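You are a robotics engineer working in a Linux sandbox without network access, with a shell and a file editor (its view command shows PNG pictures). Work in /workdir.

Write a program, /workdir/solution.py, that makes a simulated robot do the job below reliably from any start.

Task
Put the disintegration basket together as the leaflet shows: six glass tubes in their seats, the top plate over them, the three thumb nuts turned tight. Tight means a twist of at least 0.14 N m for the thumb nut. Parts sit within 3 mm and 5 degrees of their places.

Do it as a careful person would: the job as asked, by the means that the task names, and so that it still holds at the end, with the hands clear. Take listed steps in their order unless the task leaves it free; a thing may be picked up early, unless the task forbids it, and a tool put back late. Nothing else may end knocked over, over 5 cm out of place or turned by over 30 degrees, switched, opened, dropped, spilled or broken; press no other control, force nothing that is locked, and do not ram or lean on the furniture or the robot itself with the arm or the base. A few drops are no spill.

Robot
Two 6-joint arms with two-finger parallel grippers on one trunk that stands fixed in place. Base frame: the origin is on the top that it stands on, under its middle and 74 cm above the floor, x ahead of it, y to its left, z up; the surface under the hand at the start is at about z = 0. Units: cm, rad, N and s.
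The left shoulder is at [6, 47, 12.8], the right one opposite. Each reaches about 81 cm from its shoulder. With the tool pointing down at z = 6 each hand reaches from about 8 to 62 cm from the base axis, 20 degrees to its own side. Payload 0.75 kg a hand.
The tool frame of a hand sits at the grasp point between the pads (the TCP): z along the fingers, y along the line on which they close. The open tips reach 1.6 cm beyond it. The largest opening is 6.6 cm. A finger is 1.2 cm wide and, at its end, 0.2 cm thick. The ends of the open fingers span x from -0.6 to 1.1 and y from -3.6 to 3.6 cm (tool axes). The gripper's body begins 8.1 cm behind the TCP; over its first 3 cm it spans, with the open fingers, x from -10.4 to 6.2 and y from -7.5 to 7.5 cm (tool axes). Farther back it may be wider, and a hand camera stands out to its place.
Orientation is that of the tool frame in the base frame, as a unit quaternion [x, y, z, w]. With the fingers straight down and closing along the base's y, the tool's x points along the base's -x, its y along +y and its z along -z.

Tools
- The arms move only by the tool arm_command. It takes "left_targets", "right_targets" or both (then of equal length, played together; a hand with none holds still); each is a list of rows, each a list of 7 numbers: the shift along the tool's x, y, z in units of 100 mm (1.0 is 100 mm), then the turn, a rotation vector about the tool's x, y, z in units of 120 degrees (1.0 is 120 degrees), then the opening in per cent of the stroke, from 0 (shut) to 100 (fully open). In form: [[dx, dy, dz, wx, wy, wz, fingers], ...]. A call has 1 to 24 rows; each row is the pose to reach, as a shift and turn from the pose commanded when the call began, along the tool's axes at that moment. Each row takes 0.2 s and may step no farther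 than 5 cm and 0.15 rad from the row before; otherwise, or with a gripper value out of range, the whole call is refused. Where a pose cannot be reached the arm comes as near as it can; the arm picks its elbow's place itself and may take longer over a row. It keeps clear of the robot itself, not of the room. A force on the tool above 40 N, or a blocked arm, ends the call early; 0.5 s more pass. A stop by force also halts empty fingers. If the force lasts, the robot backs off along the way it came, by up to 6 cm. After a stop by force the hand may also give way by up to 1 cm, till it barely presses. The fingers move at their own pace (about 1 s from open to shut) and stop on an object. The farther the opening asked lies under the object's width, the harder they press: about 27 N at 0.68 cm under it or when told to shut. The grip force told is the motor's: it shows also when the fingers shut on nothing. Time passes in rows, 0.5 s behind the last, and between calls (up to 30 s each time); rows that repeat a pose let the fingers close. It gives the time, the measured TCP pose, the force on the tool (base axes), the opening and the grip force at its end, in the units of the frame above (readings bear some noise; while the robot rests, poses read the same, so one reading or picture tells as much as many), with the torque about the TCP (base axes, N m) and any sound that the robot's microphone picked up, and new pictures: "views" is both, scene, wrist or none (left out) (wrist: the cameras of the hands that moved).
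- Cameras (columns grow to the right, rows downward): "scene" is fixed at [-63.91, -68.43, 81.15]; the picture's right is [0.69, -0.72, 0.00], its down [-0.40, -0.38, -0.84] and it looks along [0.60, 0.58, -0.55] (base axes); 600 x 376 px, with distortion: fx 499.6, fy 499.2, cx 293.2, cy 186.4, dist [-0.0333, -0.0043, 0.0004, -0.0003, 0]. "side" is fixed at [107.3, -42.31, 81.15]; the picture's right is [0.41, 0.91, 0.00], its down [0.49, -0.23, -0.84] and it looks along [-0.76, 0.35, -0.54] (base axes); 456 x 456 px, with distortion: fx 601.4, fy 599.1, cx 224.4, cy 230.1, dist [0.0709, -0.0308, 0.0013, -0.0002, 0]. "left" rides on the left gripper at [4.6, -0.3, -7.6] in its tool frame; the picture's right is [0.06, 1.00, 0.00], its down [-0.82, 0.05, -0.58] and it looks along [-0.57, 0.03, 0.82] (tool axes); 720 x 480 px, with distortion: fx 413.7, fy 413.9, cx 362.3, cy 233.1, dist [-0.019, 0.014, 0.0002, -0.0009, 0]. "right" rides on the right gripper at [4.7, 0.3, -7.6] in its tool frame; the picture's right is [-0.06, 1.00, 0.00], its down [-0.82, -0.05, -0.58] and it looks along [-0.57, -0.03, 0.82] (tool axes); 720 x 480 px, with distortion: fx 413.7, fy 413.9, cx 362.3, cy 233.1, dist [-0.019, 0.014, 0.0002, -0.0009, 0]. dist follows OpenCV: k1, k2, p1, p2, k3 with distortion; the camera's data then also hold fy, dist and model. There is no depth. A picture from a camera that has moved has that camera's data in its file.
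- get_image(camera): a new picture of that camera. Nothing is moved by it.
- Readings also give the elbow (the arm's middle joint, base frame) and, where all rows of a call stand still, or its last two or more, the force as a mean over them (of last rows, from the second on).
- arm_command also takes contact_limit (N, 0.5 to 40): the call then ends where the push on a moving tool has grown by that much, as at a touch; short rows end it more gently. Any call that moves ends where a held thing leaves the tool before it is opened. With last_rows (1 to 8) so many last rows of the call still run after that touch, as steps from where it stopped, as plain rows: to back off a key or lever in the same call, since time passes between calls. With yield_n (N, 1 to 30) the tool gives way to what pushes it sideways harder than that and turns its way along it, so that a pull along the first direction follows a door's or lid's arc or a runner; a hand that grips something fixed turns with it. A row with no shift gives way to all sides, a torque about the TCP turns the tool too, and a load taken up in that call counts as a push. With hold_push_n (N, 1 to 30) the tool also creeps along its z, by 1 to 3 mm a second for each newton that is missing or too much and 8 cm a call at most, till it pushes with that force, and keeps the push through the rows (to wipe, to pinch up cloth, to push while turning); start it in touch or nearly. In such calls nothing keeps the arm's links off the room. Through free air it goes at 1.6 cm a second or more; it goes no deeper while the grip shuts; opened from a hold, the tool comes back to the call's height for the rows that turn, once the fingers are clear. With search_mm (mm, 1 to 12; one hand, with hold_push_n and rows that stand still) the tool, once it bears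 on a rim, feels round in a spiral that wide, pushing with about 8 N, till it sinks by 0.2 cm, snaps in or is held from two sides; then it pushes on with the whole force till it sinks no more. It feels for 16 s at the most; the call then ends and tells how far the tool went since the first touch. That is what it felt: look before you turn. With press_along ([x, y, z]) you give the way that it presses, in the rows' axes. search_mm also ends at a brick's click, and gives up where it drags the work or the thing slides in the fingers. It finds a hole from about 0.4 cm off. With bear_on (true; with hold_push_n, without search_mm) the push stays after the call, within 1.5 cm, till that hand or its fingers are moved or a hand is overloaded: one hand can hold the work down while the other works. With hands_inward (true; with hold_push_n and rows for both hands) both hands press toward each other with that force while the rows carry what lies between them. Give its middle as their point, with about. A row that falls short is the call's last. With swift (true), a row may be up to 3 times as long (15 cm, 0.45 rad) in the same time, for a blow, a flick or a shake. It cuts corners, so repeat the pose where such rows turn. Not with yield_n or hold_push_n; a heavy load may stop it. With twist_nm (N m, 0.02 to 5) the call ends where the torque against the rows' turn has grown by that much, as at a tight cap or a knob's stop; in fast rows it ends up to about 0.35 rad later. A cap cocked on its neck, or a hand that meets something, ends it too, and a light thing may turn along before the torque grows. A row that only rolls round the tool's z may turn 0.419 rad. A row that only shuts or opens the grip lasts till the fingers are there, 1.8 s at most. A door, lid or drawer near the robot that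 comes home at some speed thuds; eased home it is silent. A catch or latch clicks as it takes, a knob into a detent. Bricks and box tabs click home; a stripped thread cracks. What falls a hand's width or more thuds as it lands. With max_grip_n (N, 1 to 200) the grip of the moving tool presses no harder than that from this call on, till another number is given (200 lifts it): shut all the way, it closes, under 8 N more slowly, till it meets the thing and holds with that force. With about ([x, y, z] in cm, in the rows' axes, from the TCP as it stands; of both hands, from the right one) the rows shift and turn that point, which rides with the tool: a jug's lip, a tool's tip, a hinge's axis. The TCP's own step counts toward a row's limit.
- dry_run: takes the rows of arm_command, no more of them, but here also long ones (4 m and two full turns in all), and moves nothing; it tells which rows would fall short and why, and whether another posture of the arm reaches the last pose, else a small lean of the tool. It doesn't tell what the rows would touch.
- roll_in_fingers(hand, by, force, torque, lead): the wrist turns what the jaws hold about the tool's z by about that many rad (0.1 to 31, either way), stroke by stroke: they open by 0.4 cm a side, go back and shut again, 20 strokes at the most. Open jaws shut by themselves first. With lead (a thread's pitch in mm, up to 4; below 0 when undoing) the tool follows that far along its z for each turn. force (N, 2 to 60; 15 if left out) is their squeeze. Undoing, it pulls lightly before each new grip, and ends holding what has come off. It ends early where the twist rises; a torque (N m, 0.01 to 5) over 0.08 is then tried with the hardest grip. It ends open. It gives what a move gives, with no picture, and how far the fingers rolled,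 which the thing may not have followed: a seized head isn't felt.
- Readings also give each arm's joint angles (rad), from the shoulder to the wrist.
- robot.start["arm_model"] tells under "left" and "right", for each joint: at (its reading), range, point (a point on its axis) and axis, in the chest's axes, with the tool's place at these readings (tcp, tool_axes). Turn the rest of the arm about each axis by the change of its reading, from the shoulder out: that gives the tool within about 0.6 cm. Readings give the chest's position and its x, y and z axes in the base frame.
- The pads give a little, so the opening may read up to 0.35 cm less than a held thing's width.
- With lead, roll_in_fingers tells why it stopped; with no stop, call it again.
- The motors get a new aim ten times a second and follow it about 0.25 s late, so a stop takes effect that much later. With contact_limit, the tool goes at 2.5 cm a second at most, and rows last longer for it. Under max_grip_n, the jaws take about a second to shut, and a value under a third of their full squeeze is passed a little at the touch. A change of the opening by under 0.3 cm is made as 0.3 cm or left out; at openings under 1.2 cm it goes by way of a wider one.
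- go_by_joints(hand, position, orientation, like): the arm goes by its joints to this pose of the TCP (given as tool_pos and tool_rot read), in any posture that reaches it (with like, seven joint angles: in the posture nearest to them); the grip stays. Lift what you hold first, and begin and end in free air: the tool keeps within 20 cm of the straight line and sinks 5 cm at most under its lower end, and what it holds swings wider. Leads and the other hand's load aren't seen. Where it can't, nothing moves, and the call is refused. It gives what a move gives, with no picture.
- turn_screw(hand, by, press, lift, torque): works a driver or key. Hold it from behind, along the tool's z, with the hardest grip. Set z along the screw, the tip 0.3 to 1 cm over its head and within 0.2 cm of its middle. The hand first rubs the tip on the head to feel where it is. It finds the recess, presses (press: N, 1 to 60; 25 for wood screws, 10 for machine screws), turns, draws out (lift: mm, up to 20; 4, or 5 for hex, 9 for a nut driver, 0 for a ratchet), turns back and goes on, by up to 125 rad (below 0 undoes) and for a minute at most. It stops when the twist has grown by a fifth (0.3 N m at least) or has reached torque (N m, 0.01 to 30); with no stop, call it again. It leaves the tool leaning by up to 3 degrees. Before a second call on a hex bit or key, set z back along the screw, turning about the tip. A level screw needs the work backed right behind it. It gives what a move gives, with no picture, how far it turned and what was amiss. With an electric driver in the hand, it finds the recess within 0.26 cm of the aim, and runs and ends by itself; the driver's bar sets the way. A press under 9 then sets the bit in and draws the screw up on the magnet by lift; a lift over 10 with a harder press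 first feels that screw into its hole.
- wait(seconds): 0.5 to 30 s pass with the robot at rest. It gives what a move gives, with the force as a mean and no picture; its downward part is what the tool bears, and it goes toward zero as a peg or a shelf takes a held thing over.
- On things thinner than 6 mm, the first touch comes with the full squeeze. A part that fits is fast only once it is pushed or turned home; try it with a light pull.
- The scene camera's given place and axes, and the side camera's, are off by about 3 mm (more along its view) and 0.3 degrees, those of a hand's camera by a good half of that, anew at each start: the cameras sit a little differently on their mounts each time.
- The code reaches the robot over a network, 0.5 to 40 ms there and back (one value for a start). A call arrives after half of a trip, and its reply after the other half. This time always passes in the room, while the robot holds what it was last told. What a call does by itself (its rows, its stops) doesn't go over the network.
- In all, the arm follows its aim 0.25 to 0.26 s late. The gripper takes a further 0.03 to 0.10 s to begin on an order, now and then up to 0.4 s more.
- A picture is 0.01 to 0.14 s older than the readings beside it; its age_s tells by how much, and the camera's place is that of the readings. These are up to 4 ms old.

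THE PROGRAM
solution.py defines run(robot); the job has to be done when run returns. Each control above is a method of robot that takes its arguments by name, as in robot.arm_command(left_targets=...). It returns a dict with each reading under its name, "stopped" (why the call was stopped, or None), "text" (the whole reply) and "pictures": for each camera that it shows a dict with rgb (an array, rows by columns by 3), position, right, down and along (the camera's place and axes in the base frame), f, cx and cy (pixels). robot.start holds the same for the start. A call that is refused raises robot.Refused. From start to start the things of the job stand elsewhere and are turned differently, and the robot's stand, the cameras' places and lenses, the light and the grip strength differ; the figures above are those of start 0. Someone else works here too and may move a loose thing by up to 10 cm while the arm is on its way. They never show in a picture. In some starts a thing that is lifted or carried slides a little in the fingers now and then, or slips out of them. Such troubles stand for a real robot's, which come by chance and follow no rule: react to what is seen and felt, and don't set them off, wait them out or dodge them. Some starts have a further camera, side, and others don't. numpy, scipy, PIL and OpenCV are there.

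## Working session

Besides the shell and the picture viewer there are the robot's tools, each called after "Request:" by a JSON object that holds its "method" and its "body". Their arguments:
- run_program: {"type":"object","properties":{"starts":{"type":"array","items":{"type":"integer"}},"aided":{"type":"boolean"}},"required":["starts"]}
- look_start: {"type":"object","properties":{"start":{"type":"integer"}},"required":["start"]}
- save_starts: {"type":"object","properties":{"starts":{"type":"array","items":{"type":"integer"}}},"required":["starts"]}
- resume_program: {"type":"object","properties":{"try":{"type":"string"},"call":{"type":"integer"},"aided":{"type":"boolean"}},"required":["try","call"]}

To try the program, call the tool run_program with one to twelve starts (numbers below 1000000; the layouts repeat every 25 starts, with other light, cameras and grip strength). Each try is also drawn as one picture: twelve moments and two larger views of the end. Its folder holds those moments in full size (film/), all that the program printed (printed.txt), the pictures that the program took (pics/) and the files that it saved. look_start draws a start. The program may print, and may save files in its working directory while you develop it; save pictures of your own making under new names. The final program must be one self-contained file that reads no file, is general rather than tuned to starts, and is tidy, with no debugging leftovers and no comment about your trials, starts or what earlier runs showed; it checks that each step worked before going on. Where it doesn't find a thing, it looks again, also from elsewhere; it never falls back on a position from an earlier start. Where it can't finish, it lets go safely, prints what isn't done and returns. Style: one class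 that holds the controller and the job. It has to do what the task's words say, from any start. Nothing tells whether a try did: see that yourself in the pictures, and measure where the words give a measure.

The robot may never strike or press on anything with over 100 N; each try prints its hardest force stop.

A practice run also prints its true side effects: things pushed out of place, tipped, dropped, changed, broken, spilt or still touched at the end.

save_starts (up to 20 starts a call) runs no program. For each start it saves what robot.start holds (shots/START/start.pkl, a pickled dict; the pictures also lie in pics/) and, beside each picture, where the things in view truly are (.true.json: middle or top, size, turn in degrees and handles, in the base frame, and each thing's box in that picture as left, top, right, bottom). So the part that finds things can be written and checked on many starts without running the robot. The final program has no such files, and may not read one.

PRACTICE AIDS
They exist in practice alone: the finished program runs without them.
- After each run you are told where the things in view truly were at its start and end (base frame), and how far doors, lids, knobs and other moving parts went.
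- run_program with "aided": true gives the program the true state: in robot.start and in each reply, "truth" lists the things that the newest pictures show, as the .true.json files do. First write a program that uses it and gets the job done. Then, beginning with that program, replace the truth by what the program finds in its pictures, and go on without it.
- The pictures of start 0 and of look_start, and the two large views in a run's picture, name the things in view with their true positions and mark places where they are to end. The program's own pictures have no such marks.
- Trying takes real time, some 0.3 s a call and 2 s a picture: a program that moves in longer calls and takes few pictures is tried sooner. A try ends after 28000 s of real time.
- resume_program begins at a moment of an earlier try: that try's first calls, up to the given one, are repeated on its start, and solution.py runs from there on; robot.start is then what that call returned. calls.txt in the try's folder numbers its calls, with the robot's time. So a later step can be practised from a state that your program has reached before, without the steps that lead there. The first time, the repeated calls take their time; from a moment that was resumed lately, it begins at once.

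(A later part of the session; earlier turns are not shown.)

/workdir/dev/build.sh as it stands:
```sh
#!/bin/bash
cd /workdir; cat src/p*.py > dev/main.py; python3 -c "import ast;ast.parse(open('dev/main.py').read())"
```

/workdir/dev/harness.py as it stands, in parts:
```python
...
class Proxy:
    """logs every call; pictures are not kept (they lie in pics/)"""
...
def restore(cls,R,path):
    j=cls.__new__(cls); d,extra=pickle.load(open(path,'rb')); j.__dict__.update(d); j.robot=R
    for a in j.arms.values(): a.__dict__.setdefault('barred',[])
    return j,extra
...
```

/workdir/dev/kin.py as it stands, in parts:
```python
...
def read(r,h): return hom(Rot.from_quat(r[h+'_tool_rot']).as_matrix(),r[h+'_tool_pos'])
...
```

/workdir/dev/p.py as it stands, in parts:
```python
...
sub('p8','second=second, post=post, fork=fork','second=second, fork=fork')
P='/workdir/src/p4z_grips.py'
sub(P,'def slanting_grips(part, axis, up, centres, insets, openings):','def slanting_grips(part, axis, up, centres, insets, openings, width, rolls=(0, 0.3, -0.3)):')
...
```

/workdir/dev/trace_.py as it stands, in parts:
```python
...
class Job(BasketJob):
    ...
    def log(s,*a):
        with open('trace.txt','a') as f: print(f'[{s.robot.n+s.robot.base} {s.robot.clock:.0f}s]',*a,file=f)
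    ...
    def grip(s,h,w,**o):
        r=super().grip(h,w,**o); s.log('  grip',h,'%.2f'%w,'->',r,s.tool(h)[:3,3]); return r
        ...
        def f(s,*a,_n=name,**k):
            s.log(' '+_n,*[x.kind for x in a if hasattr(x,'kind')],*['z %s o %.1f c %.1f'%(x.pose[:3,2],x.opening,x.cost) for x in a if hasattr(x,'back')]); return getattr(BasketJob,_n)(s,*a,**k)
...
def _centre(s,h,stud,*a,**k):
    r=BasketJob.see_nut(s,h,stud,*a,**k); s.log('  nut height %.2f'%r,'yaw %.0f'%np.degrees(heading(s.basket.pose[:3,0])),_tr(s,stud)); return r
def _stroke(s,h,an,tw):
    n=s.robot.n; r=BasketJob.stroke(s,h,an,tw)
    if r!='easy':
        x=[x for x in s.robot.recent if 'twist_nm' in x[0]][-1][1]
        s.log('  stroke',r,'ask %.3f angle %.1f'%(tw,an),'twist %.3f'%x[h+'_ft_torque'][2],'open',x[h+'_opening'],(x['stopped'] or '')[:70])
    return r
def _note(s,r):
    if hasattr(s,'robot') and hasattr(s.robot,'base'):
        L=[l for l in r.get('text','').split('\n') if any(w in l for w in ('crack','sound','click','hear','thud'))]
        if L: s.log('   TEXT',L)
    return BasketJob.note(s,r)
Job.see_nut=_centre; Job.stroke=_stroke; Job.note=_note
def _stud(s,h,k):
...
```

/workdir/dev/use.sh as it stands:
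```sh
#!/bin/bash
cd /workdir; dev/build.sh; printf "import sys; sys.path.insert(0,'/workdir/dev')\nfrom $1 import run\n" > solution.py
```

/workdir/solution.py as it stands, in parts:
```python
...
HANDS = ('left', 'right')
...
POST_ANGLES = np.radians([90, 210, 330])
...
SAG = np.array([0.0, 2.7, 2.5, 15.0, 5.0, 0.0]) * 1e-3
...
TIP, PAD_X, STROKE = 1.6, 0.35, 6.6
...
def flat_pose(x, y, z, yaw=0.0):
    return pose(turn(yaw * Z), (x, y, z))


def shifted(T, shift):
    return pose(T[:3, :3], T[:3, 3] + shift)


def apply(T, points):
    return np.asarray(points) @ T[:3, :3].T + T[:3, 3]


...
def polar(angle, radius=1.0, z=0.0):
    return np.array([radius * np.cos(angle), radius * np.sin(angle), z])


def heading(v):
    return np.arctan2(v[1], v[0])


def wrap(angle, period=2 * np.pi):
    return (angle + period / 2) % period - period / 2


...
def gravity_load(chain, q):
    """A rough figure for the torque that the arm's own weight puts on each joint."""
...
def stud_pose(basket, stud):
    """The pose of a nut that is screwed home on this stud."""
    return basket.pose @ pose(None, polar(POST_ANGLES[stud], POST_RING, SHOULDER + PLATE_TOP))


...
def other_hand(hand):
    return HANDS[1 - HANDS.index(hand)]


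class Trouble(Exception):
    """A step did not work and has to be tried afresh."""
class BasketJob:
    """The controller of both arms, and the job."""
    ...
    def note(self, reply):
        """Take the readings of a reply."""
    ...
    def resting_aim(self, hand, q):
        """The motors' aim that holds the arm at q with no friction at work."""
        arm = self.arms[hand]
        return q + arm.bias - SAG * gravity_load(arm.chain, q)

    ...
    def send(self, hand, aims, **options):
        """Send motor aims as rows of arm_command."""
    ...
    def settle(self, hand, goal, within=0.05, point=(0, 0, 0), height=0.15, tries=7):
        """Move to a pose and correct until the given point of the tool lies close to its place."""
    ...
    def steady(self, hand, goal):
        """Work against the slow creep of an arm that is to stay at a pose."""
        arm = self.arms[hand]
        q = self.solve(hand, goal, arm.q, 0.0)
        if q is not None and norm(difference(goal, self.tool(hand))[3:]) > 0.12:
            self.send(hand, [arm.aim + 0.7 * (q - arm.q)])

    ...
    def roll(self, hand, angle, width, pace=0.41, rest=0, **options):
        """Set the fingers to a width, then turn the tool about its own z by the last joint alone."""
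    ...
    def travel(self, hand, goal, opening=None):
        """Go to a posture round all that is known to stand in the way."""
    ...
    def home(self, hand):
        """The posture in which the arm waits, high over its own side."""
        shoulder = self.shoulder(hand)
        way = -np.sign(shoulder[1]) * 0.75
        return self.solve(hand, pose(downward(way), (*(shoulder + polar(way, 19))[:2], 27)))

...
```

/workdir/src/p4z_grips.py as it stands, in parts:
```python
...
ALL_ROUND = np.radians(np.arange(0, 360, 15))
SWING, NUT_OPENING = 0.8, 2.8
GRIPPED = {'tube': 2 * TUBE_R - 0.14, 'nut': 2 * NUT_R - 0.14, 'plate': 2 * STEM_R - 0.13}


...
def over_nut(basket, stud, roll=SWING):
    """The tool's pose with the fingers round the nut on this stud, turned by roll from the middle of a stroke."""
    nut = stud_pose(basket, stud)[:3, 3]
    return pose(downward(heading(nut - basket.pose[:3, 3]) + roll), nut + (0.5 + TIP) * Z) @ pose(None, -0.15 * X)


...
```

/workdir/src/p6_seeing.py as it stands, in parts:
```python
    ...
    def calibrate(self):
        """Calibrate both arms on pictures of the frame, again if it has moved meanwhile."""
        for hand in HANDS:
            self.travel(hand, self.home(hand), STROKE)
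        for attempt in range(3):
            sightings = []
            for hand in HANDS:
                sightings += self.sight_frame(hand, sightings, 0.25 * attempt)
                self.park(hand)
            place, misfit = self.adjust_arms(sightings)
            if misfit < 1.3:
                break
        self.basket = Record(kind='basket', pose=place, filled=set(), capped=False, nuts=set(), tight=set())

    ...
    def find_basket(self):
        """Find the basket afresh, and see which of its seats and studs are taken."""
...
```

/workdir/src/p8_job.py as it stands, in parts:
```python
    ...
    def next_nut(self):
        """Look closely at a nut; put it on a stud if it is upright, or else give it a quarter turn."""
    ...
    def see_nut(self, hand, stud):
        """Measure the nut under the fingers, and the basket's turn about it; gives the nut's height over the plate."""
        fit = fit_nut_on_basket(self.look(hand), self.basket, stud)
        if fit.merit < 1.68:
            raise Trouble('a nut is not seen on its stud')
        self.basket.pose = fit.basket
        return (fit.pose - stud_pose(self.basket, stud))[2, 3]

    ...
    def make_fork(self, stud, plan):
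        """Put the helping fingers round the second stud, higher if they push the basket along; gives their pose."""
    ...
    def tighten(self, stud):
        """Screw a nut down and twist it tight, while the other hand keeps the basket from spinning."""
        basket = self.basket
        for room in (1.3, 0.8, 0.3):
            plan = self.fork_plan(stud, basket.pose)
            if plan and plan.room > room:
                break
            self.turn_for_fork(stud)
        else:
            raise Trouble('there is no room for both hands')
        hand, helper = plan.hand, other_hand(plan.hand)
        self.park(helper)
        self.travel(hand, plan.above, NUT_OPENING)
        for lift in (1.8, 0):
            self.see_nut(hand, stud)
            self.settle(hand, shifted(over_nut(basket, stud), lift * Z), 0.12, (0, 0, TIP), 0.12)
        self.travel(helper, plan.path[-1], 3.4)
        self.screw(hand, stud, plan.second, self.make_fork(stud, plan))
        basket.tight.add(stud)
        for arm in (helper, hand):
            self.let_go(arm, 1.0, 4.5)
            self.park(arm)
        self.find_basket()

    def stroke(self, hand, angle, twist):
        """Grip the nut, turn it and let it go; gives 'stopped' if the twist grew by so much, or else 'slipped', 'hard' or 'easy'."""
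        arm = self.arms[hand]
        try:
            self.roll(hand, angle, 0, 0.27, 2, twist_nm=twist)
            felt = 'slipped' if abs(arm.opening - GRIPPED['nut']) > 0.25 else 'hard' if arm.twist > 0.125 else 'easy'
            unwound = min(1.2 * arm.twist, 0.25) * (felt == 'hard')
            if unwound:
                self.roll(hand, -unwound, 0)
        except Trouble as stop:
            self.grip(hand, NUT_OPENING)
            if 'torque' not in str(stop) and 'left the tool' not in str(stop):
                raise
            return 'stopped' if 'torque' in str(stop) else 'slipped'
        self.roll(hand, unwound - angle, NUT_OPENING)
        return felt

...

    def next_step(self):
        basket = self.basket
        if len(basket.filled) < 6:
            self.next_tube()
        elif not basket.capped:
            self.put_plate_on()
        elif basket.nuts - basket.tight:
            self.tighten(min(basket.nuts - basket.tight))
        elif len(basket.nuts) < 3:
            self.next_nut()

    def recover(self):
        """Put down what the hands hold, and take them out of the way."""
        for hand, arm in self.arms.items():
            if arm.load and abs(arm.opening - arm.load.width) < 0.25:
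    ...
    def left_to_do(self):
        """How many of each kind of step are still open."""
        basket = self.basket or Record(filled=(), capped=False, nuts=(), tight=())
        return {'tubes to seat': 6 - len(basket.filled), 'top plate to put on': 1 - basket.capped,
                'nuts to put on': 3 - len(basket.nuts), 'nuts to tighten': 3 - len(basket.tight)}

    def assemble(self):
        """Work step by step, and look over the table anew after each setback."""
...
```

```bash
cd /workdir; python3 - <<'E'
import re
p='src/p8_job.py'; s=open(p).read()
a=s.index("    def stroke(self, hand, angle, twist):"); b=s.index("    def next_step(self):")
new='''    def stroke(self, hand, angle):
        """Grip the nut, turn it briskly and let it go; gives whether it went with ease."""
        arm = self.arms[hand]
        try:
            self.roll(hand, angle, 0, 0.27, 2, twist_nm=TWIST - 0.02)
            gripped, twist = abs(arm.opening - GRIPPED['nut']) < 0.25, arm.twist
            unwound = min(1.2 * twist, 0.25) * (gripped and twist > 0.125)
            if unwound:
                self.roll(hand, -unwound, 0)
        except Trouble as stop:
            self.grip(hand, NUT_OPENING)
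            if 'torque' not in str(stop) and 'left the tool' not in str(stop):
                raise
            return False
        self.roll(hand, unwound - angle, NUT_OPENING)
        return gripped and not unwound

    def pull(self, hand, twist):
        """Grip the nut, turn it by small steps till it bears this twist, and ease off; gives the most that it bore.

        A pull in which the nut jerks out of the fingers does not count.
        """
        arm, readings, borne = self.arms[hand], [0.0, 0.0], 0.0
        try:
            self.roll(hand, 0, 0)
            while borne < twist and len(readings) < 20 and abs(arm.opening - GRIPPED['nut']) < 0.2:
                self.roll(hand, 0.05, 0, rest=2)
                readings.append(arm.twist)
                borne = max(borne, np.mean(readings[-3:]))
            self.roll(hand, -np.clip(1.2 * np.mean(readings[-2:]), 0, 0.25), 0, 0.1)
        except Trouble as stop:
            if 'left the tool' not in str(stop):
                raise
            borne = min(borne, TIGHT)
        self.grip(hand, NUT_OPENING)
        return borne

    def screw(self, hand, stud, second, fork):
        """Run the nut down by brisk strokes, and pull it tight once it goes hard; gives the twist that it bore.

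        The fingers draw the basket along, so they keep their place till the nut has to be in the middle of the pads.
        The last strokes are short, and lie where the fork's push on the nut goes squarely into a pad.
        """
        basket, arm = self.basket, self.arms[hand]
        height, easy, hard = self.see_nut(hand, stud), stud not in basket.tight, int(stud in basket.tight)
        first, way = Record(pose=basket.pose), polar(heading(fork[:3, 2]))
        square = wrap(POST_ANGLES[stud] - POST_ANGLES[second]) / 4
        for _ in range(30):
            drift = (stud_pose(basket, second) - stud_pose(first, second))[:3, 3]
            if hard > 10 or abs(drift @ way) > 2.5 or abs(np.cross(drift, way)[2]) > 1.3:
                break
            self.steady(other_hand(hand), shifted(fork, drift @ way * way))
            firm = hard or height < 0.16
            start = over_nut(first, stud, min(square + 0.65, SWING) if firm else SWING)
            nut = apply(inv(start), stud_pose(basket, stud)[:3, 3])[:2]
            on_pads = np.clip(nut, (0.15 if hard else -0.25, -0.25), (0.4, 0.25))
            self.settle(hand, start @ flat_pose(*(nut - on_pads), 0), 0.12, (0, 0, TIP), 0.12)
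            self.send(hand, [self.resting_aim(hand, arm.q)])
            if easy or height > 0.25:
                easy = all(self.stroke(hand, 0.9 if firm else 2 * SWING) for _ in range(3))
            else:
                borne = self.pull(hand, TWIST)
                if borne >= np.clip(TWIST + 0.02 - 0.01 * hard, TIGHT + 0.04, TWIST):
                    return borne
                easy = borne < 0.1
            height, hard = self.see_nut(hand, stud), hard + (not easy)
        raise Trouble('a nut does not come tight')

'''
s=s[:a]+new+s[b:]
s=s.replace('''        self.screw(hand, stud, plan.second, self.make_fork(stud, plan))
        basket.tight.add(stud)
''','''        borne = self.screw(hand, stud, plan.second, self.make_fork(stud, plan))
        print(f'Nut {stud + 1} bears a twist of {borne:.2f} N m.')
        basket.checked = {stud} | (basket.checked if stud in basket.tight else set())
        basket.tight.add(stud)
''')
s=s.replace('''            self.next_nut()

    def recover''','''            self.next_nut()
        elif len(basket.checked) < 3:
            self.tighten(min(basket.tight - basket.checked))

    def recover''')
s=s.replace("Record(filled=(), capped=False, nuts=(), tight=())","Record(filled=(), capped=False, nuts=(), tight=(), checked=())")
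s=s.replace("""'nuts to tighten': 3 - len(basket.tight)}""","""'nuts to tighten': 3 - len(basket.tight),
                'nuts to check once all are on': 3 - len(basket.checked)}""")
open(p,'w').write(s)
p='src/p6_seeing.py'; s=open(p).read()
s=s.replace("nuts=set(), tight=set())","nuts=set(), tight=set(), checked=set())"); open(p,'w').write(s)
p='src/p4z_grips.py'; s=open(p).read()
s=s.replace("SWING, NUT_OPENING = 0.8, 2.8\n","SWING, NUT_OPENING = 0.8, 2.8\nTIGHT, TWIST = 0.14, 0.22\n"); open(p,'w').write(s)
p='dev/trace_.py'; s=open(p).read()
a=s.index("def _stroke("); b=s.index("def _note(")
s=s[:a]+'''def _rel(s):
    p=stud_pose(s.basket,s.stud)[:3,3]; T=s.robot.truth
    if not T: return 0
    N=[t for t in T if t['name']=='thumb nut']; f=[t for t in T if t['name']=='basket frame'] or [t for t in T if t['name']=='basket top plate']
    return min(N,key=lambda t:norm(t['centre']-p))['yaw']-f[0]['yaw'] if N and f else 0
def _stroke(s,h,an):
    r0=_rel(s); r=BasketJob.stroke(s,h,an)
    if not r:
        x=[x for x in s.robot.recent if 'twist_nm' in x[0]][-1][1]
        s.log('  stroke hard, angle %.1f'%an,'gain',(r0-_rel(s)+150)%360-150,'twist %.3f'%x[h+'_ft_torque'][2],'open',x[h+'_opening'],(x['stopped'] or '')[:70])
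    return r
def _roll(s,h,an,w,*a,**k):
    BasketJob.roll(s,h,an,w,*a,**k)
    if an==0.05: s.pulls.append('%.2f/%d'%(s.arms[h].twist,(s.r0-_rel(s)+150)%360-150))
def _pull(s,h,tw):
    s.pulls=[]; s.r0=_rel(s); r=BasketJob.pull(s,h,tw)
    s.log('  PULL',s.stud,'again' if s.stud in s.basket.tight else 'first','borne %.3f'%r,'gain',(s.r0-_rel(s)+150)%360-150,*s.pulls); return r
'''+s[b:]
s=s.replace("    r=BasketJob.see_nut(s,h,stud,*a,**k);","    s.stud=stud; r=BasketJob.see_nut(s,h,stud,*a,**k);")
s=s.replace("Job.note=_note","Job.note=_note; Job.pull=_pull; Job.roll=_roll")
open(p,'w').write(s)
E
cat > dev/e43.py <<'E'
"""second round on the nuts of a finished try"""
from trace_ import *
def run(robot):
    R=Proxy(robot); R.base=0; cal,x,y,yaw=open('/workdir/dev/gauge.txt').read().split()
    j,_=restore(Job,R,f'/workdir/dev/cal_{cal}.pkl'); j.until=None; j.troubles=0; j.most=3
    for a in j.arms.values(): a.q=a.q.copy()
    j.note(robot.wait(seconds=0.5))
    for a in j.arms.values(): a.aim,a.in_step,a.bias,a.fingers=a.q-SAG*gravity_load(a.chain,a.q),False,np.zeros(6),STROKE
    b=j.basket; b.pose=flat_pose(float(x),float(y),0,np.radians(float(yaw))); b.filled=set(range(6)); b.capped=True; b.nuts={0,1,2}; b.tight={0,1,2}; b.checked=set()
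    j.parts=[b]
    for h in HANDS: j.travel(h,j.home(h),STROKE)
    j.find_basket(); j.skip=True
    try: j.assemble()
    except Stop: pass
    print('calls',R.n)
E
dev/use.sh e43; cat solution.py; sed -n 1,12p src/p4z_grips.py
```

```text
import sys; sys.path.insert(0,'/workdir/dev')
from e43 import run


# -------------------------------------------------------------------------------------- grips
# A grip holds the tool's pose, the way back from it to where the hand waits, the opening, and a cost.

ALL_ROUND = np.radians(np.arange(0, 360, 15))
SWING, NUT_OPENING = 0.8, 2.8
TIGHT, TWIST = 0.14, 0.22
GRIPPED = {'tube': 2 * TUBE_R - 0.14, 'nut': 2 * NUT_R - 0.14, 'plate': 2 * STEM_R - 0.13}


def upright_grips(top, depth, yaws, openings, across=PAD_X, pitch=0.0):
```

Request:
{"method": "resume_program", "body": {"try": "046_start100", "call": 1092, "aided": true}}

```text
start 100: the program ran to its end; ended at 1980 s after 303 calls; force stops 0; side effects: none; picture: runs/051_start100/film.png
truly, at the start (base frame, cm): basket frame middle [18.9, 6.1, 4.6], turned 51.0 degrees; basket tube middle [10.4, 35.1, 3.9], turned -117.0 degrees; basket tube middle [17.6, 31.0, 4.7], turned 21.0 degrees; basket tube middle [19.8, 24.6, 4.7], turned -4.0 degrees; basket tube middle [23.9, 25.4, 4.7], turned -173.0 degrees; basket tube middle [16.6, 14.1, 1.8], turned 180.0 degrees; basket tube middle [14.8, 23.9, 4.7], turned 28.0 degrees; basket top plate middle [24.5, -13.9, 3.2], turned 163.0 degrees; thumb nut middle [8.4, -31.9, 0.6], turned 158.0 degrees; thumb nut middle [22.5, -31.0, 1.0], turned 174.0 degrees; thumb nut middle [15.5, -21.3, 1.4], turned -13.0 degrees; basket leaflet middle [49.1, -0.2, 13.3], turned -101.0 degrees; basket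 tube holder middle [20.0, 28.5, 1.0], turned -90.0 degrees; top plate holder middle [20.0, -20.5, 0.4], turned -90.0 degrees
truly, at the end (base frame, cm): basket frame middle [17.3, 2.1, 4.6], turned 20.0 degrees; basket tube middle [16.8, -0.8, 4.3], turned 136.0 degrees; basket tube middle [17.9, 4.9, 4.3], turned -118.0 degrees; basket tube middle [20.1, 3.0, 4.3], turned -29.0 degrees; basket tube middle [15.1, 3.9, 4.3], turned 99.0 degrees; basket tube middle [19.6, 0.2, 4.3], turned -143.0 degrees; basket tube middle [14.6, 1.1, 4.3], turned 44.0 degrees; basket top plate middle [17.3, 2.1, 9.8], turned 140.0 degrees; thumb nut middle [14.8, -1.0, 8.8], turned 70.0 degrees; thumb nut middle [16.0, 5.8, 8.8], turned 109.0 degrees; thumb nut middle [21.2, 1.4, 8.8], turned 10.0 degrees; basket tube holder middle [20.0, 28.5, 1.0], turned -90.0 degrees; top plate holder middle [20.0, -20.5, 0.4], turned -90.0 degrees
Nut 1 bears a twist of 0.22 N m.
Nut 2 bears a twist of 0.22 N m.
Nut 3 bears a twist of 0.23 N m.
The basket is put together.
calls 302
```

```bash
cd /workdir; grep -a "PULL\|TROUBLE\|STEP\|TEXT\|stroke" runs/051_start100/trace.txt | cut -c1-300
```

```text
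[15 1534s] STEP 1 [0, 1, 2, 3, 4, 5] True {0, 1, 2} {0, 1, 2} cpu 1
[106 1671s]   PULL 0 again borne 0.221 gain 1.0 0.04/1 0.08/0 0.13/1 0.14/1 0.18/1 0.29/2 0.19/2
[125 1708s] STEP 2 [0, 1, 2, 3, 4, 5] True {0, 1, 2} {0, 1, 2} cpu 12
[194 1807s]   PULL 1 again borne 0.223 gain 7.0 0.08/0 0.08/0 0.03/0 0.06/0 0.06/0 0.11/0 0.13/1 0.20/1 0.21/2 0.18/3 0.25/5 0.24/7
[213 1843s] STEP 3 [0, 1, 2, 3, 4, 5] True {0, 1, 2} {0, 1, 2} cpu 19
[283 1944s]   PULL 2 again borne 0.228 gain 2.0 0.09/1 0.21/1 0.16/1 0.18/1 0.14/1 0.07/1 0.01/1 -0.01/1 0.08/1 0.13/1 0.23/1 0.32/2
```

```bash
cd /workdir; cp -r src bak/src_ctx14a; dev/use.sh e31; cat solution.py
```

```text
import sys; sys.path.insert(0,'/workdir/dev')
from e31 import run
```

Request:
{"method": "run_program", "body": {"starts": [78,81,90,91,93,94,96,98], "aided": true}}

```text
start 78: the program ran to its end; ended at 1593 s after 1143 calls; force stops 0; side effects: none; picture: runs/052_start78/film.png
truly, at the start (base frame, cm): basket frame middle [19.6, -3.2, 4.6], turned 69.0 degrees; basket tube middle [9.2, 33.1, 3.9], turned -176.0 degrees; basket tube middle [13.9, 28.8, 4.7], turned -149.0 degrees; basket tube middle [13.5, 15.1, 3.9], turned 3.0 degrees; basket tube middle [21.7, 14.9, 3.9], turned 108.0 degrees; basket tube middle [18.2, 21.9, 4.7], turned -73.0 degrees; basket tube middle [12.3, 20.0, 4.7], turned 2.0 degrees; basket top plate middle [18.6, -21.1, 3.2], turned -83.0 degrees; thumb nut middle [9.0, -28.6, 1.4], turned 36.0 degrees; thumb nut middle [9.6, -17.4, 1.4], turned -44.0 degrees; thumb nut middle [19.3, -34.7, 1.4], turned -52.0 degrees; basket leaflet middle [43.8, 1.7, 13.3], turned -104.0 degrees; top plate holder middle [15.3, -26.0, 0.4], turned -91.0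 degrees; basket tube holder middle [18.0, 27.2, 1.0], turned -91.0 degrees
truly, at the end (base frame, cm): basket frame middle [16.5, -1.3, 4.6], turned 179.0 degrees; basket tube middle [13.6, -1.2, 4.3], turned -49.0 degrees; basket tube middle [17.9, -3.8, 4.3], turned -98.0 degrees; basket tube middle [15.1, 1.3, 4.3], turned -132.0 degrees; basket tube middle [18.0, 1.2, 4.3], turned -55.0 degrees; basket tube middle [19.4, -1.3, 4.3], turned 64.0 degrees; basket tube middle [15.0, -3.7, 4.3], turned 94.0 degrees; basket top plate middle [16.5, -1.3, 9.8], turned 59.0 degrees; thumb nut middle [13.1, 0.8, 8.8], turned -135.0 degrees; thumb nut middle [16.4, -5.2, 8.8], turned -104.0 degrees; thumb nut middle [20.0, 0.6, 8.8], turned 64.0 degrees; basket tube holder middle [18.0, 27.2, 1.0], turned -91.0 degrees; top plate holder middle [15.3, -26.0, 0.4], turned -91.0 degrees; basket leaflet middle [43.8, 1.7, 13.3], turned -104.0 degrees
Looking again: a nut does not sit on its stud
Nut 2 bears a twist of 0.22 N m.
Nut 1 bears a twist of 0.23 N m.
Nut 3 bears a twist of 0.23 N m.
Nut 1 bears a twist of 0.22 N m.
Nut 2 bears a twist of 0.25 N m.
The basket is put together.
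END (6, True, {0, 1, 2}, {0, 1, 2}) troubles 1 calls 1143 sim 1593 real 2551 cpu 71

start 81: the program ran to its end; ended at 2116 s after 1471 calls; force stops 0; side effects: none; picture: runs/052_start81/film.png
truly, at the start (base frame, cm): basket frame middle [15.1, 5.2, 4.6], turned -17.0 degrees; basket tube middle [4.3, 26.8, 3.9], turned -127.0 degrees; basket tube middle [3.4, 17.7, 1.2], turned 90.0 degrees; basket tube middle [13.1, 18.0, 4.7], turned -93.0 degrees; basket tube middle [18.1, 36.4, 1.2], turned -4.0 degrees; basket tube middle [17.2, 22.4, 4.7], turned -117.0 degrees; basket tube middle [18.7, 17.7, 4.7], turned -93.0 degrees; basket top plate middle [13.8, -18.8, 3.2], turned -60.0 degrees; thumb nut middle [5.3, -30.6, 0.6], turned -127.0 degrees; thumb nut middle [14.9, -36.4, 0.6], turned 82.0 degrees; thumb nut middle [19.4, -32.6, 1.4], turned -87.0 degrees; basket leaflet middle [43.8, 1.8, 13.3], turned -108.0 degrees; basket tube holder middle [15.4, 23.7, 1.0], turned -93.0 degrees; top plate holder middle [15.0, -25.5, 0.4], turned -90.0 degrees
truly, at the end (base frame, cm): basket frame middle [17.1, 2.9, 4.6], turned 13.0 degrees; basket tube middle [17.9, 5.7, 4.3], turned -50.0 degrees; basket tube middle [15.1, 5.0, 4.3], turned 142.0 degrees; basket tube middle [14.2, 2.3, 4.3], turned -176.0 degrees; basket tube middle [16.2, 0.2, 4.3], turned -1.0 degrees; basket tube middle [19.1, 0.8, 4.3], turned -24.0 degrees; basket tube middle [19.9, 3.6, 4.3], turned 24.0 degrees; basket top plate middle [17.1, 2.9, 9.8], turned 13.0 degrees; thumb nut middle [14.2, 0.2, 8.8], turned 175.0 degrees; thumb nut middle [16.2, 6.8, 8.8], turned -150.0 degrees; thumb nut middle [20.9, 1.8, 8.8], turned -20.0 degrees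; top plate holder middle [15.0, -25.5, 0.4], turned -90.0 degrees; basket tube holder middle [15.4, 23.7, 1.0], turned -93.0 degrees; basket leaflet middle [43.8, 1.8, 13.3], turned -108.0 degrees
Nut 2 bears a twist of 0.24 N m.
Looking again: a nut is not seen on its stud
Nut 1 bears a twist of 0.22 N m.
Looking again: a pose is out of reach
Nut 3 bears a twist of 0.23 N m.
Nut 1 bears a twist of 0.25 N m.
Nut 2 bears a twist of 0.22 N m.
The basket is put together.
END (6, True, {0, 1, 2}, {0, 1, 2}) troubles 2 calls 1471 sim 2116 real 3364 cpu 97

start 90: the program ran to its end; ended at 1006 s after 742 calls; force stops 0; side effects: none; picture: runs/052_start90/film.png
truly, at the start (base frame, cm): basket frame middle [16.9, 3.6, 4.6], turned 100.0 degrees; basket tube middle [19.2, 32.1, 2.1], turned 122.0 degrees; basket tube middle [15.9, 18.0, 3.9], turned -106.0 degrees; basket tube middle [15.1, 24.2, 4.7], turned -62.0 degrees; basket tube middle [25.7, 29.9, 2.0], turned 70.0 degrees; basket tube middle [23.6, 25.7, 4.7], turned 107.0 degrees; basket tube middle [23.0, 14.5, 1.2], turned 177.0 degrees; basket top plate middle [18.0, -12.2, 3.2], turned -6.0 degrees; thumb nut middle [17.8, -34.4, 0.6], turned 81.0 degrees; thumb nut middle [25.8, -18.5, 1.4], turned -122.0 degrees; thumb nut middle [26.3, -30.8, 0.6], turned -139.0 degrees; top plate holder middle [21.6, -17.8, 0.4], turned -104.0 degrees; basket leaflet middle [47.7, -1.1, 13.3], turned -99.0 degrees; basket tube holder middle [20.0, 28.5, 1.0], turned -90.0 degrees
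truly, at the end (base frame, cm): 
Looking again: a pose is out of reach
Looking again: a tube was not found
Looking again: a tube was not found
Looking again: a tube was not found
Looking again: a tube was not found
Looking again: a tube was not found
Looking again: a tube was not found
END (5, False, set(), set()) troubles 8 calls 742 sim 1006 real 985 cpu 103

start 91: the program ran to its end; ended at 1803 s after 1286 calls; force stops 0; side effects: none; picture: runs/052_start91/film.png
truly, at the start (base frame, cm): basket frame middle [21.9, 2.8, 4.6], turned 91.0 degrees; basket tube middle [10.2, 33.3, 3.9], turned 64.0 degrees; basket tube middle [16.3, 26.5, 4.7], turned -31.0 degrees; basket tube middle [18.0, 17.8, 3.9], turned -89.0 degrees; basket tube middle [29.5, 42.9, 1.3], turned -178.0 degrees; basket tube middle [21.0, 36.1, 4.7], turned 90.0 degrees; basket tube middle [23.7, 19.0, 3.9], turned 149.0 degrees; basket top plate middle [23.5, -13.2, 3.2], turned 109.0 degrees; thumb nut middle [6.8, -23.9, 0.6], turned 4.0 degrees; thumb nut middle [13.9, -18.8, 1.4], turned -27.0 degrees; thumb nut middle [23.8, -29.1, 1.4], turned -130.0 degrees; basket leaflet middle [46.9, -4.5, 13.3], turned -77.0 degrees; basket tube holder middle [21.6, 29.1, 1.0], turned -88.0 degrees; top plate holder middle [20.0, -20.5, 0.4], turned -90.0 degrees
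truly, at the end (base frame, cm): basket frame middle [17.1, 3.4, 4.6], turned 141.0 degrees; basket tube middle [16.6, 0.6, 4.3], turned 102.0 degrees; basket tube middle [14.9, 5.3, 4.3], turned 17.0 degrees; basket tube middle [14.4, 2.4, 4.3], turned -5.0 degrees; basket tube middle [17.5, 6.3, 4.3], turned 104.0 degrees; basket tube middle [19.3, 1.6, 4.3], turned 175.0 degrees; basket tube middle [19.8, 4.4, 4.3], turned -81.0 degrees; basket top plate middle [17.1, 3.4, 9.8], turned 141.0 degrees; thumb nut middle [14.6, 0.4, 8.8], turned -107.0 degrees; thumb nut middle [15.7, 7.1, 8.8], turned 149.0 degrees; thumb nut middle [21.0, 2.8, 8.8], turned -62.0 degrees; basket tube holder middle [21.6, 29.1, 1.0], turned -88.0 degrees; top plate holder middle [20.0, -20.5, 0.4], turned -90.0 degrees; basket leaflet middle [46.9, -4.5, 13.3], turned -77.0 degrees
Nut 2 bears a twist of 0.21 N m.
Nut 1 bears a twist of 0.23 N m.
Nut 3 bears a twist of 0.23 N m.
Nut 1 bears a twist of 0.23 N m.
Nut 2 bears a twist of 0.23 N m.
The basket is put together.
END (6, True, {0, 1, 2}, {0, 1, 2}) troubles 0 calls 1286 sim 1803 real 3302 cpu 72

start 93: the program ran to its end; ended at 1993 s after 1388 calls; force stops 0; side effects: none; picture: runs/052_start93/film.png
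truly, at the start (base frame, cm): basket frame middle [20.6, -0.5, 4.6], turned -14.0 degrees; basket tube middle [13.4, 34.4, 3.9], turned 34.0 degrees; basket tube middle [20.2, 24.0, 4.7], turned -152.0 degrees; basket tube middle [16.6, 15.2, 4.7], turned -173.0 degrees; basket tube middle [29.9, 21.3, 1.2], turned -90.0 degrees; basket tube middle [8.2, 24.9, 1.3], turned -86.0 degrees; basket tube middle [23.8, 13.0, 3.9], turned -53.0 degrees; basket top plate middle [23.0, -19.0, 3.2], turned 58.0 degrees; thumb nut middle [10.1, -31.0, 0.6], turned -5.0 degrees; thumb nut middle [21.6, -36.5, 0.6], turned 63.0 degrees; thumb nut middle [23.8, -30.4, 1.4], turned -140.0 degrees; basket leaflet middle [43.0, 6.1, 13.3], turned -92.0 degrees; top plate holder middle [21.2, -24.7, 0.4], turned -88.0 degrees; basket tube holder middle [20.0, 23.5, 1.0], turned -90.0 degrees
truly, at the end (base frame, cm): basket frame middle [20.7, -1.9, 4.6], turned -123.0 degrees; basket tube middle [22.2, 0.5, 4.3], turned -78.0 degrees; basket tube middle [17.8, -1.8, 4.3], turned 13.0 degrees; basket tube middle [19.4, 0.7, 4.3], turned -68.0 degrees; basket tube middle [23.6, -2.1, 4.3], turned -96.0 degrees; basket tube middle [22.0, -4.5, 4.3], turned 138.0 degrees; basket tube middle [19.1, -4.3, 4.3], turned -177.0 degrees; basket top plate middle [20.7, -1.9, 9.8], turned -3.0 degrees; thumb nut middle [17.1, -3.7, 8.8], turned -117.0 degrees; thumb nut middle [24.0, -4.1, 8.8], turned 93.0 degrees; thumb nut middle [20.8, 2.0, 8.8], turned 35.0 degrees; top plate holder middle [21.2, -24.7, 0.4], turned -88.0 degrees; basket tube holder middle [20.0, 23.5, 1.0], turned -90.0 degrees; basket leaflet middle [43.0, 6.1, 13.3], turned -92.0 degrees
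Looking again: the tube is not where it was
Nut 1 bears a twist of 0.23 N m.
Looking again: the nut is not where it was
Nut 3 bears a twist of 0.22 N m.
Nut 2 bears a twist of 0.22 N m.
Nut 1 bears a twist of 0.23 N m.
Nut 3 bears a twist of 0.23 N m.
The basket is put together.
END (6, True, {0, 1, 2}, {0, 1, 2}) troubles 2 calls 1388 sim 1993 real 3418 cpu 90

start 94: the program ran to its end; ended at 1617 s after 1171 calls; force stops 0; side effects: none; picture: runs/052_start94/film.png
truly, at the start (base frame, cm): basket frame middle [16.2, 5.6, 4.6], turned 61.0 degrees; basket tube middle [8.3, 31.3, 3.9], turned -25.0 degrees; basket tube middle [26.3, 17.9, 3.9], turned 87.0 degrees; basket tube middle [15.1, 20.7, 4.7], turned -57.0 degrees; basket tube middle [25.3, 35.7, 4.7], turned -87.0 degrees; basket tube middle [21.6, 27.6, 4.7], turned 81.0 degrees; basket tube middle [14.3, 26.2, 4.7], turned -23.0 degrees; basket top plate middle [24.1, -13.5, 3.2], turned -46.0 degrees; thumb nut middle [14.2, -31.0, 1.4], turned 23.0 degrees; thumb nut middle [24.8, -27.3, 1.4], turned 107.0 degrees; thumb nut middle [24.2, -31.5, 1.4], turned -74.0 degrees; basket leaflet middle [44.2, -2.1, 13.3], turned -84.0 degrees; top plate holder middle [19.6, -21.8, 0.4], turned -92.0 degrees; basket tube holder middle [20.0, 28.5, 1.0], turned -90.0 degrees
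truly, at the end (base frame, cm): basket frame middle [17.3, 3.4, 4.6], turned 152.0 degrees; basket tube middle [14.8, 4.7, 4.3], turned 58.0 degrees; basket tube middle [17.2, 6.3, 4.3], turned 160.0 degrees; basket tube middle [19.9, 2.0, 4.3], turned 90.0 degrees; basket tube middle [14.9, 1.8, 4.3], turned 78.0 degrees; basket tube middle [19.8, 4.9, 4.3], turned 79.0 degrees; basket tube middle [17.4, 0.5, 4.3], turned 56.0 degrees; basket top plate middle [17.3, 3.4, 9.8], turned 32.0 degrees; thumb nut middle [15.2, 6.7, 8.8], turned -134.0 degrees; thumb nut middle [21.3, 3.5, 8.8], turned -159.0 degrees; thumb nut middle [15.5, -0.1, 8.8], turned -103.0 degrees; basket tube holder middle [20.0, 28.5, 1.0], turned -90.0 degrees; top plate holder middle [19.6, -21.8, 0.4], turned -92.0 degrees; basket leaflet middle [44.2, -2.1, 13.3], turned -84.0 degrees
Nut 2 bears a twist of 0.22 N m.
Nut 1 bears a twist of 0.22 N m.
Nut 3 bears a twist of 0.23 N m.
Nut 1 bears a twist of 0.23 N m.
Nut 2 bears a twist of 0.22 N m.
The basket is put together.
END (6, True, {0, 1, 2}, {0, 1, 2}) troubles 0 calls 1171 sim 1617 real 2666 cpu 67

start 96: the program ran to its end; ended at 2039 s after 1445 calls; force stops 0; side effects: none; picture: runs/052_start96/film.png
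truly, at the start (base frame, cm): basket frame middle [25.0, -9.6, 4.6], turned -119.0 degrees; basket tube middle [13.7, 31.7, 1.2], turned -168.0 degrees; basket tube middle [9.9, 6.1, 1.3], turned 123.0 degrees; basket tube middle [18.0, 12.7, 4.7], turned -90.0 degrees; basket tube middle [30.9, 29.4, 1.2], turned -61.0 degrees; basket tube middle [23.6, 18.5, 4.7], turned -90.0 degrees; basket tube middle [30.9, 14.3, 1.3], turned 90.0 degrees; basket top plate middle [26.8, -23.7, 3.2], turned 12.0 degrees; thumb nut middle [10.8, -33.9, 0.6], turned -134.0 degrees; thumb nut middle [22.0, -36.7, 1.4], turned -88.0 degrees; thumb nut middle [17.0, -27.7, 1.4], turned -24.0 degrees; basket leaflet middle [44.7, 2.7, 13.3], turned -91.0 degrees; basket tube holder middle [20.0, 18.5, 1.0], turned -90.0 degrees; top plate holder middle [21.4, -29.3, 0.4], turned -88.0 degrees
truly, at the end (base frame, cm): basket frame middle [18.4, -2.8, 4.6], turned 56.0 degrees; basket tube middle [19.7, -5.5, 4.3], turned 14.0 degrees; basket tube middle [16.8, -5.2, 4.3], turned -50.0 degrees; basket tube middle [20.0, -0.4, 4.3], turned -26.0 degrees; basket tube middle [21.3, -3.0, 4.3], turned 32.0 degrees; basket tube middle [17.1, -0.3, 4.3], turned -1.0 degrees; basket tube middle [15.5, -2.6, 4.3], turned -142.0 degrees; basket top plate middle [18.4, -2.8, 9.9], turned 176.0 degrees; thumb nut middle [18.1, -6.8, 8.8], turned -170.0 degrees; thumb nut middle [22.0, -1.1, 8.8], turned 52.0 degrees; thumb nut middle [15.1, -0.6, 8.8], turned -136.0 degrees; top plate holder middle [21.4, -29.3, 0.4], turned -88.0 degrees; basket tube holder middle [20.0, 18.6, 1.0], turned -90.0 degrees; basket leaflet middle [44.7, 2.7, 13.3], turned -91.0 degrees
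Looking again: the tube is not where it was
Nut 2 bears a twist of 0.23 N m.
Nut 1 bears a twist of 0.22 N m.
Nut 3 bears a twist of 0.22 N m.
Nut 1 bears a twist of 0.22 N m.
Nut 2 bears a twist of 0.23 N m.
The basket is put together.
END (6, True, {0, 1, 2}, {0, 1, 2}) troubles 1 calls 1445 sim 2038 real 3184 cpu 97

start 98: the program ran to its end; ended at 1741 s after 1246 calls; force stops 0; side effects: none; picture: runs/052_start98/film.png
truly, at the start (base frame, cm): basket frame middle [15.6, -5.1, 4.6], turned 20.0 degrees; basket tube middle [-8.9, 26.3, 1.3], turned -180.0 degrees; basket tube middle [4.8, 21.4, 1.3], turned -80.0 degrees; basket tube middle [16.1, 17.9, 4.7], turned -78.0 degrees; basket tube middle [18.6, 29.3, 4.7], turned -90.0 degrees; basket tube middle [20.9, 22.8, 4.7], turned 85.0 degrees; basket tube middle [19.5, 12.5, 3.9], turned 45.0 degrees; basket top plate middle [19.8, -19.4, 3.2], turned -28.0 degrees; thumb nut middle [1.7, -29.2, 0.6], turned 130.0 degrees; thumb nut middle [10.4, -19.3, 1.4], turned -119.0 degrees; thumb nut middle [15.4, -31.4, 1.4], turned 36.0 degrees; basket leaflet middle [39.0, 9.4, 13.3], turned -91.0 degrees; basket tube holder middle [15.0, 23.5, 1.0], turned -90.0 degrees; top plate holder middle [15.1, -26.6, 0.4], turned -93.0 degrees; lens wipe box middle [59.0, -51.0, 3.5], turned -97.0 degrees
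truly, at the end (base frame, cm): basket frame middle [17.4, 0.1, 4.6], turned 179.0 degrees; basket tube middle [18.8, -2.5, 4.3], turned 177.0 degrees; basket tube middle [15.9, -2.4, 4.3], turned 109.0 degrees; basket tube middle [20.3, 0.0, 4.3], turned 145.0 degrees; basket tube middle [16.0, 2.6, 4.3], turned 11.0 degrees; basket tube middle [14.5, 0.1, 4.3], turned 33.0 degrees; basket tube middle [18.9, 2.5, 4.3], turned 100.0 degrees; basket top plate middle [17.4, 0.1, 9.8], turned 179.0 degrees; thumb nut middle [14.0, 2.1, 8.8], turned -52.0 degrees; thumb nut middle [17.3, -3.9, 8.8], turned -145.0 degrees; thumb nut middle [20.9, 2.0, 8.8], turned 143.0 degrees; top plate holder middle [15.1, -26.6, 0.4], turned -93.0 degrees; basket tube holder middle [15.0, 23.5, 1.0], turned -90.0 degrees; basket leaflet middle [39.0, 9.4, 13.3], turned -91.0 degrees
Nut 2 bears a twist of 0.23 N m.
Nut 1 bears a twist of 0.24 N m.
Nut 3 bears a twist of 0.26 N m.
Nut 1 bears a twist of 0.26 N m.
Nut 2 bears a twist of 0.26 N m.
The basket is put together.
END (6, True, {0, 1, 2}, {0, 1, 2}) troubles 0 calls 1246 sim 1741 real 2816 cpu 72
```

```bash
cd /workdir; cp bak/solution_046.py solution.py; for d in runs/052_start*; do echo == $d; grep -a "PULL\|TEXT" $d/trace.txt | awk '{printf "%s:%s %s %s g%s n%d | ", $4,$5,$7,"",$9,NF-9} END {print ""}'; done; python3 dev/turns.py 052; grep -a "STEP\|TROUBLE\|found\|stand_tube\|set_down\| take" runs/052_start90/trace.txt | cut -c1-330
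```

```text
== runs/052_start78
1:first 0.221  g1.0 n6 | 0:first 0.227  g4.0 n8 | 2:first 0.230  g3.0 n5 | 0:again 0.224  g12.0 n13 | 1:again 0.245  g3.0 n8 | 
== runs/052_start81
1:first 0.237  g2.0 n8 | 0:first 0.221  g2.0 n11 | 2:first 0.217  g38.0 n18 | 2:first 0.227  g0.0 n7 | 0:again 0.246  g0.0 n11 | 1:again 0.223  g7.0 n7 | 
== runs/052_start90

== runs/052_start91
1:first 0.218  g8.0 n18 | 1:first 0.210  g5.0 n18 | 1:first 0.207  g4.0 n18 | 1:first 0.208  g3.0 n18 | 0:first 0.226  g33.0 n15 | 2:first 0.229  g2.0 n5 | 0:again 0.230  g1.0 n11 | 1:again 0.227  g3.0 n11 | 
== runs/052_start93
0:first 0.205  g8.0 n18 | 0:first 0.232  g2.0 n9 | 2:first 0.207  g9.0 n18 | 2:first 0.212  g3.0 n18 | 2:first 0.182  g2.0 n18 | 2:first 0.224  g2.0 n11 | 1:first 0.171  g36.0 n18 | 1:first 0.223  g1.0 n7 | 0:again 0.227  g12.0 n13 | 2:again 0.230  g7.0 n13 | 
== runs/052_start94
1:first 0.220  g22.0 n13 | 0:first 0.223  g1.0 n6 | 2:first 0.234  g5.0 n9 | 0:again 0.228  g4.0 n14 | 1:again 0.222  g2.0 n13 | 
== runs/052_start96
1:first 0.214  g6.0 n18 | 1:first 0.229  g2.0 n8 | 0:first 0.220  g5.0 n7 | 2:first 0.224  g4.0 n5 | 0:again 0.223  g1.0 n8 | 1:again 0.225  g5.0 n10 | 
== runs/052_start98
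1:first 0.227  g9.0 n8 | 0:first 0.237  g12.0 n12 | 2:first 0.257  g1.0 n3 | 0:again 0.263  g4.0 n13 | 1:again 0.265  g3.0 n5 | 
052_start78 [2203, 2211, 2215]
052_start81 [2210, 2207, 2237]
052_start90 []
052_start91 [2213, 2239, 2198]
052_start93 [2213, 2214, 2228]
052_start94 [2208, 2207, 2200]
052_start96 [2208, 2202, 2193]
052_start98 [2197, 2203, 2211]
[76 94s]   found 8 [('b', 17.2, 3.6, 4.6, 1.0), ('p', 18.4, -12.2, 3.2, 1.0), ('t', 15.0, 24.2, 4.7, 1.0), ('t', 16.0, 17.9, 3.9, 1.0), ('t', 23.5, 25.8, 4.7, 1.0), ('t', 23.1, 14.6, 1.1, 0.01), ('t', 19.0, 32.1, 2.0, 0.02), ('t', 25.6, 30.0, 1.9, -0.03), ('n', 26.0, -18.6, 1.4, 0.4399999976158142), ('n', 26.5, -31.0, 0.6, 0.419
[76 94s] STEP 1 [] False set() set() cpu 14
[102 147s] STEP 2 [] False set() set() cpu 17
[102 147s]  take tube z [-0.  0. -1.] o 3.9 c -2.2
[133 179s] STEP 3 [3] False set() set() cpu 18
[133 179s]  take tube z [ 0. -0. -1.] o 3.9 c -2.0
[165 214s] STEP 4 [3, 4] False set() set() cpu 20
[165 214s]  take tube z [ 0. -0. -1.] o 3.9 c -1.8
[236 306s] STEP 5 [1, 3, 4] False set() set() cpu 21
[236 306s]  stand_tube tube
[240 313s]  take tube z [ 0.38  0.24 -0.89] o 3.2 c 0.2
[250 327s]  set_down
[257 341s] STEP 6 [1, 3, 4] False set() set() cpu 29
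[257 341s]  stand_tube tube
[261 348s]  take tube z [-0.04 -0.73 -0.68] o 3.9 c -1.2
[272 364s]  set_down
[280 378s] TROUBLE a pose is out of reach ['next_tube:1986', 'stand_tube:1966', 'turn_upright:1816', 'set_down:1804', 'let_go:1754', 'move:1254']
[332 449s]   found 8 [('b', 17.7, 1.8, 4.5, 1.0), ('p', 18.4, -12.2, 3.1, 1.0), ('t', 6.1, 15.7, 1.3, 0.0), ('t', 25.6, 30.0, 2.0, -0.01), ('n', 26.0, -18.6, 1.4, 0.4399999976158142), ('n', 26.5, -31.0, 0.6, 0.4099999964237213), ('n', 18.0, -34.6, 0.6, 0.4000000059604645)]
[332 449s] STEP 7 [1, 3, 4] False set() set() cpu 43
[332 449s]  stand_tube tube
[336 458s]  take tube z [-0.4   0.14 -0.9 ] o 3.9 c -2.3
[348 473s]  set_down
[356 488s] STEP 8 [1, 3, 4] False set() set() cpu 45
[356 488s]  take tube z [ 0.  0. -1.] o 3.9 c -2.0
[391 526s] STEP 9 [0, 1, 3, 4] False set() set() cpu 46
[391 526s]  stand_tube tube
[395 533s]  take tube z [-0.52 -0.   -0.85] o 3.9 c -2.2
[405 547s]  set_down
[413 561s] STEP 10 [0, 1, 3, 4] False set() set() cpu 50
[413 561s]  take tube z [ 0.  0. -1.] o 3.9 c -1.8
[447 597s] STEP 11 [0, 1, 2, 3, 4] False set() set() cpu 51
[447 597s] TROUBLE a tube was not found ['next_tube:1988']
[497 664s]   found 8 [('b', 17.7, 2.1, 4.6, 1.0), ('p', 18.4, -12.2, 3.1, 1.0), ('n', 25.9, -18.6, 1.4, 0.4399999976158142), ('n', 26.5, -31.0, 0.6, 0.4099999964237213), ('n', 18.0, -34.6, 0.6, 0.4000000059604645)]
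[497 664s] STEP 12 [0, 1, 2, 3, 4] False set() set() cpu 60
[497 664s] TROUBLE a tube was not found ['next_tube:1988']
[546 732s]   found 8 [('b', 17.7, 2.1, 4.6, 1.0), ('p', 18.4, -12.2, 3.1, 1.0), ('n', 26.0, -18.6, 1.4, 0.4300000071525574), ('n', 26.4, -31.0, 0.6, 0.41999998688697815), ('n', 18.0, -34.6, 0.6, 0.4099999964237213)]
[546 732s] STEP 13 [0, 1, 2, 3, 4] False set() set() cpu 68
[546 732s] TROUBLE a tube was not found ['next_tube:1988']
[595 801s]   found 8 [('b', 17.7, 2.1, 4.6, 1.0), ('p', 18.4, -12.2, 3.1, 1.0), ('n', 25.9, -18.6, 1.4, 0.4399999976158142), ('n', 26.5, -30.9, 0.6, 0.4099999964237213), ('n', 18.0, -34.6, 0.6, 0.4000000059604645)]
[595 801s] STEP 14 [0, 1, 2, 3, 4] False set() set() cpu 77
[595 801s] TROUBLE a tube was not found ['next_tube:1988']
[644 870s]   found 8 [('b', 17.7, 2.1, 4.5, 1.0), ('p', 18.4, -12.2, 3.1, 1.0), ('n', 26.0, -18.6, 1.4, 0.4399999976158142), ('n', 26.5, -31.0, 0.6, 0.4099999964237213), ('n', 18.0, -34.6, 0.6, 0.4000000059604645)]
[644 870s] STEP 15 [0, 1, 2, 3, 4] False set() set() cpu 86
[644 870s] TROUBLE a tube was not found ['next_tube:1988']
[693 938s]   found 8 [('b', 17.7, 2.1, 4.6, 1.0), ('p', 18.4, -12.2, 3.1, 1.0), ('n', 26.0, -18.6, 1.4, 0.4399999976158142), ('n', 26.5, -31.0, 0.6, 0.4099999964237213), ('n', 18.0, -34.6, 0.6, 0.4000000059604645)]
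[693 938s] STEP 16 [0, 1, 2, 3, 4] False set() set() cpu 95
[693 938s] TROUBLE a tube was not found ['next_tube:1988']
[742 1006s]   found 8 [('b', 17.7, 2.1, 4.6, 1.0), ('p', 18.4, -12.2, 3.1, 1.0), ('n', 26.0, -18.6, 1.4, 0.4399999976158142), ('n', 26.5, -31.0, 0.6, 0.41999998688697815), ('n', 18.0, -34.6, 0.6, 0.4099999964237213)]
[742 1006s] STEP 17 [0, 1, 2, 3, 4] False set() set() cpu 103
[742 1006s] TROUBLE a tube was not found ['next_tube:1988']
```

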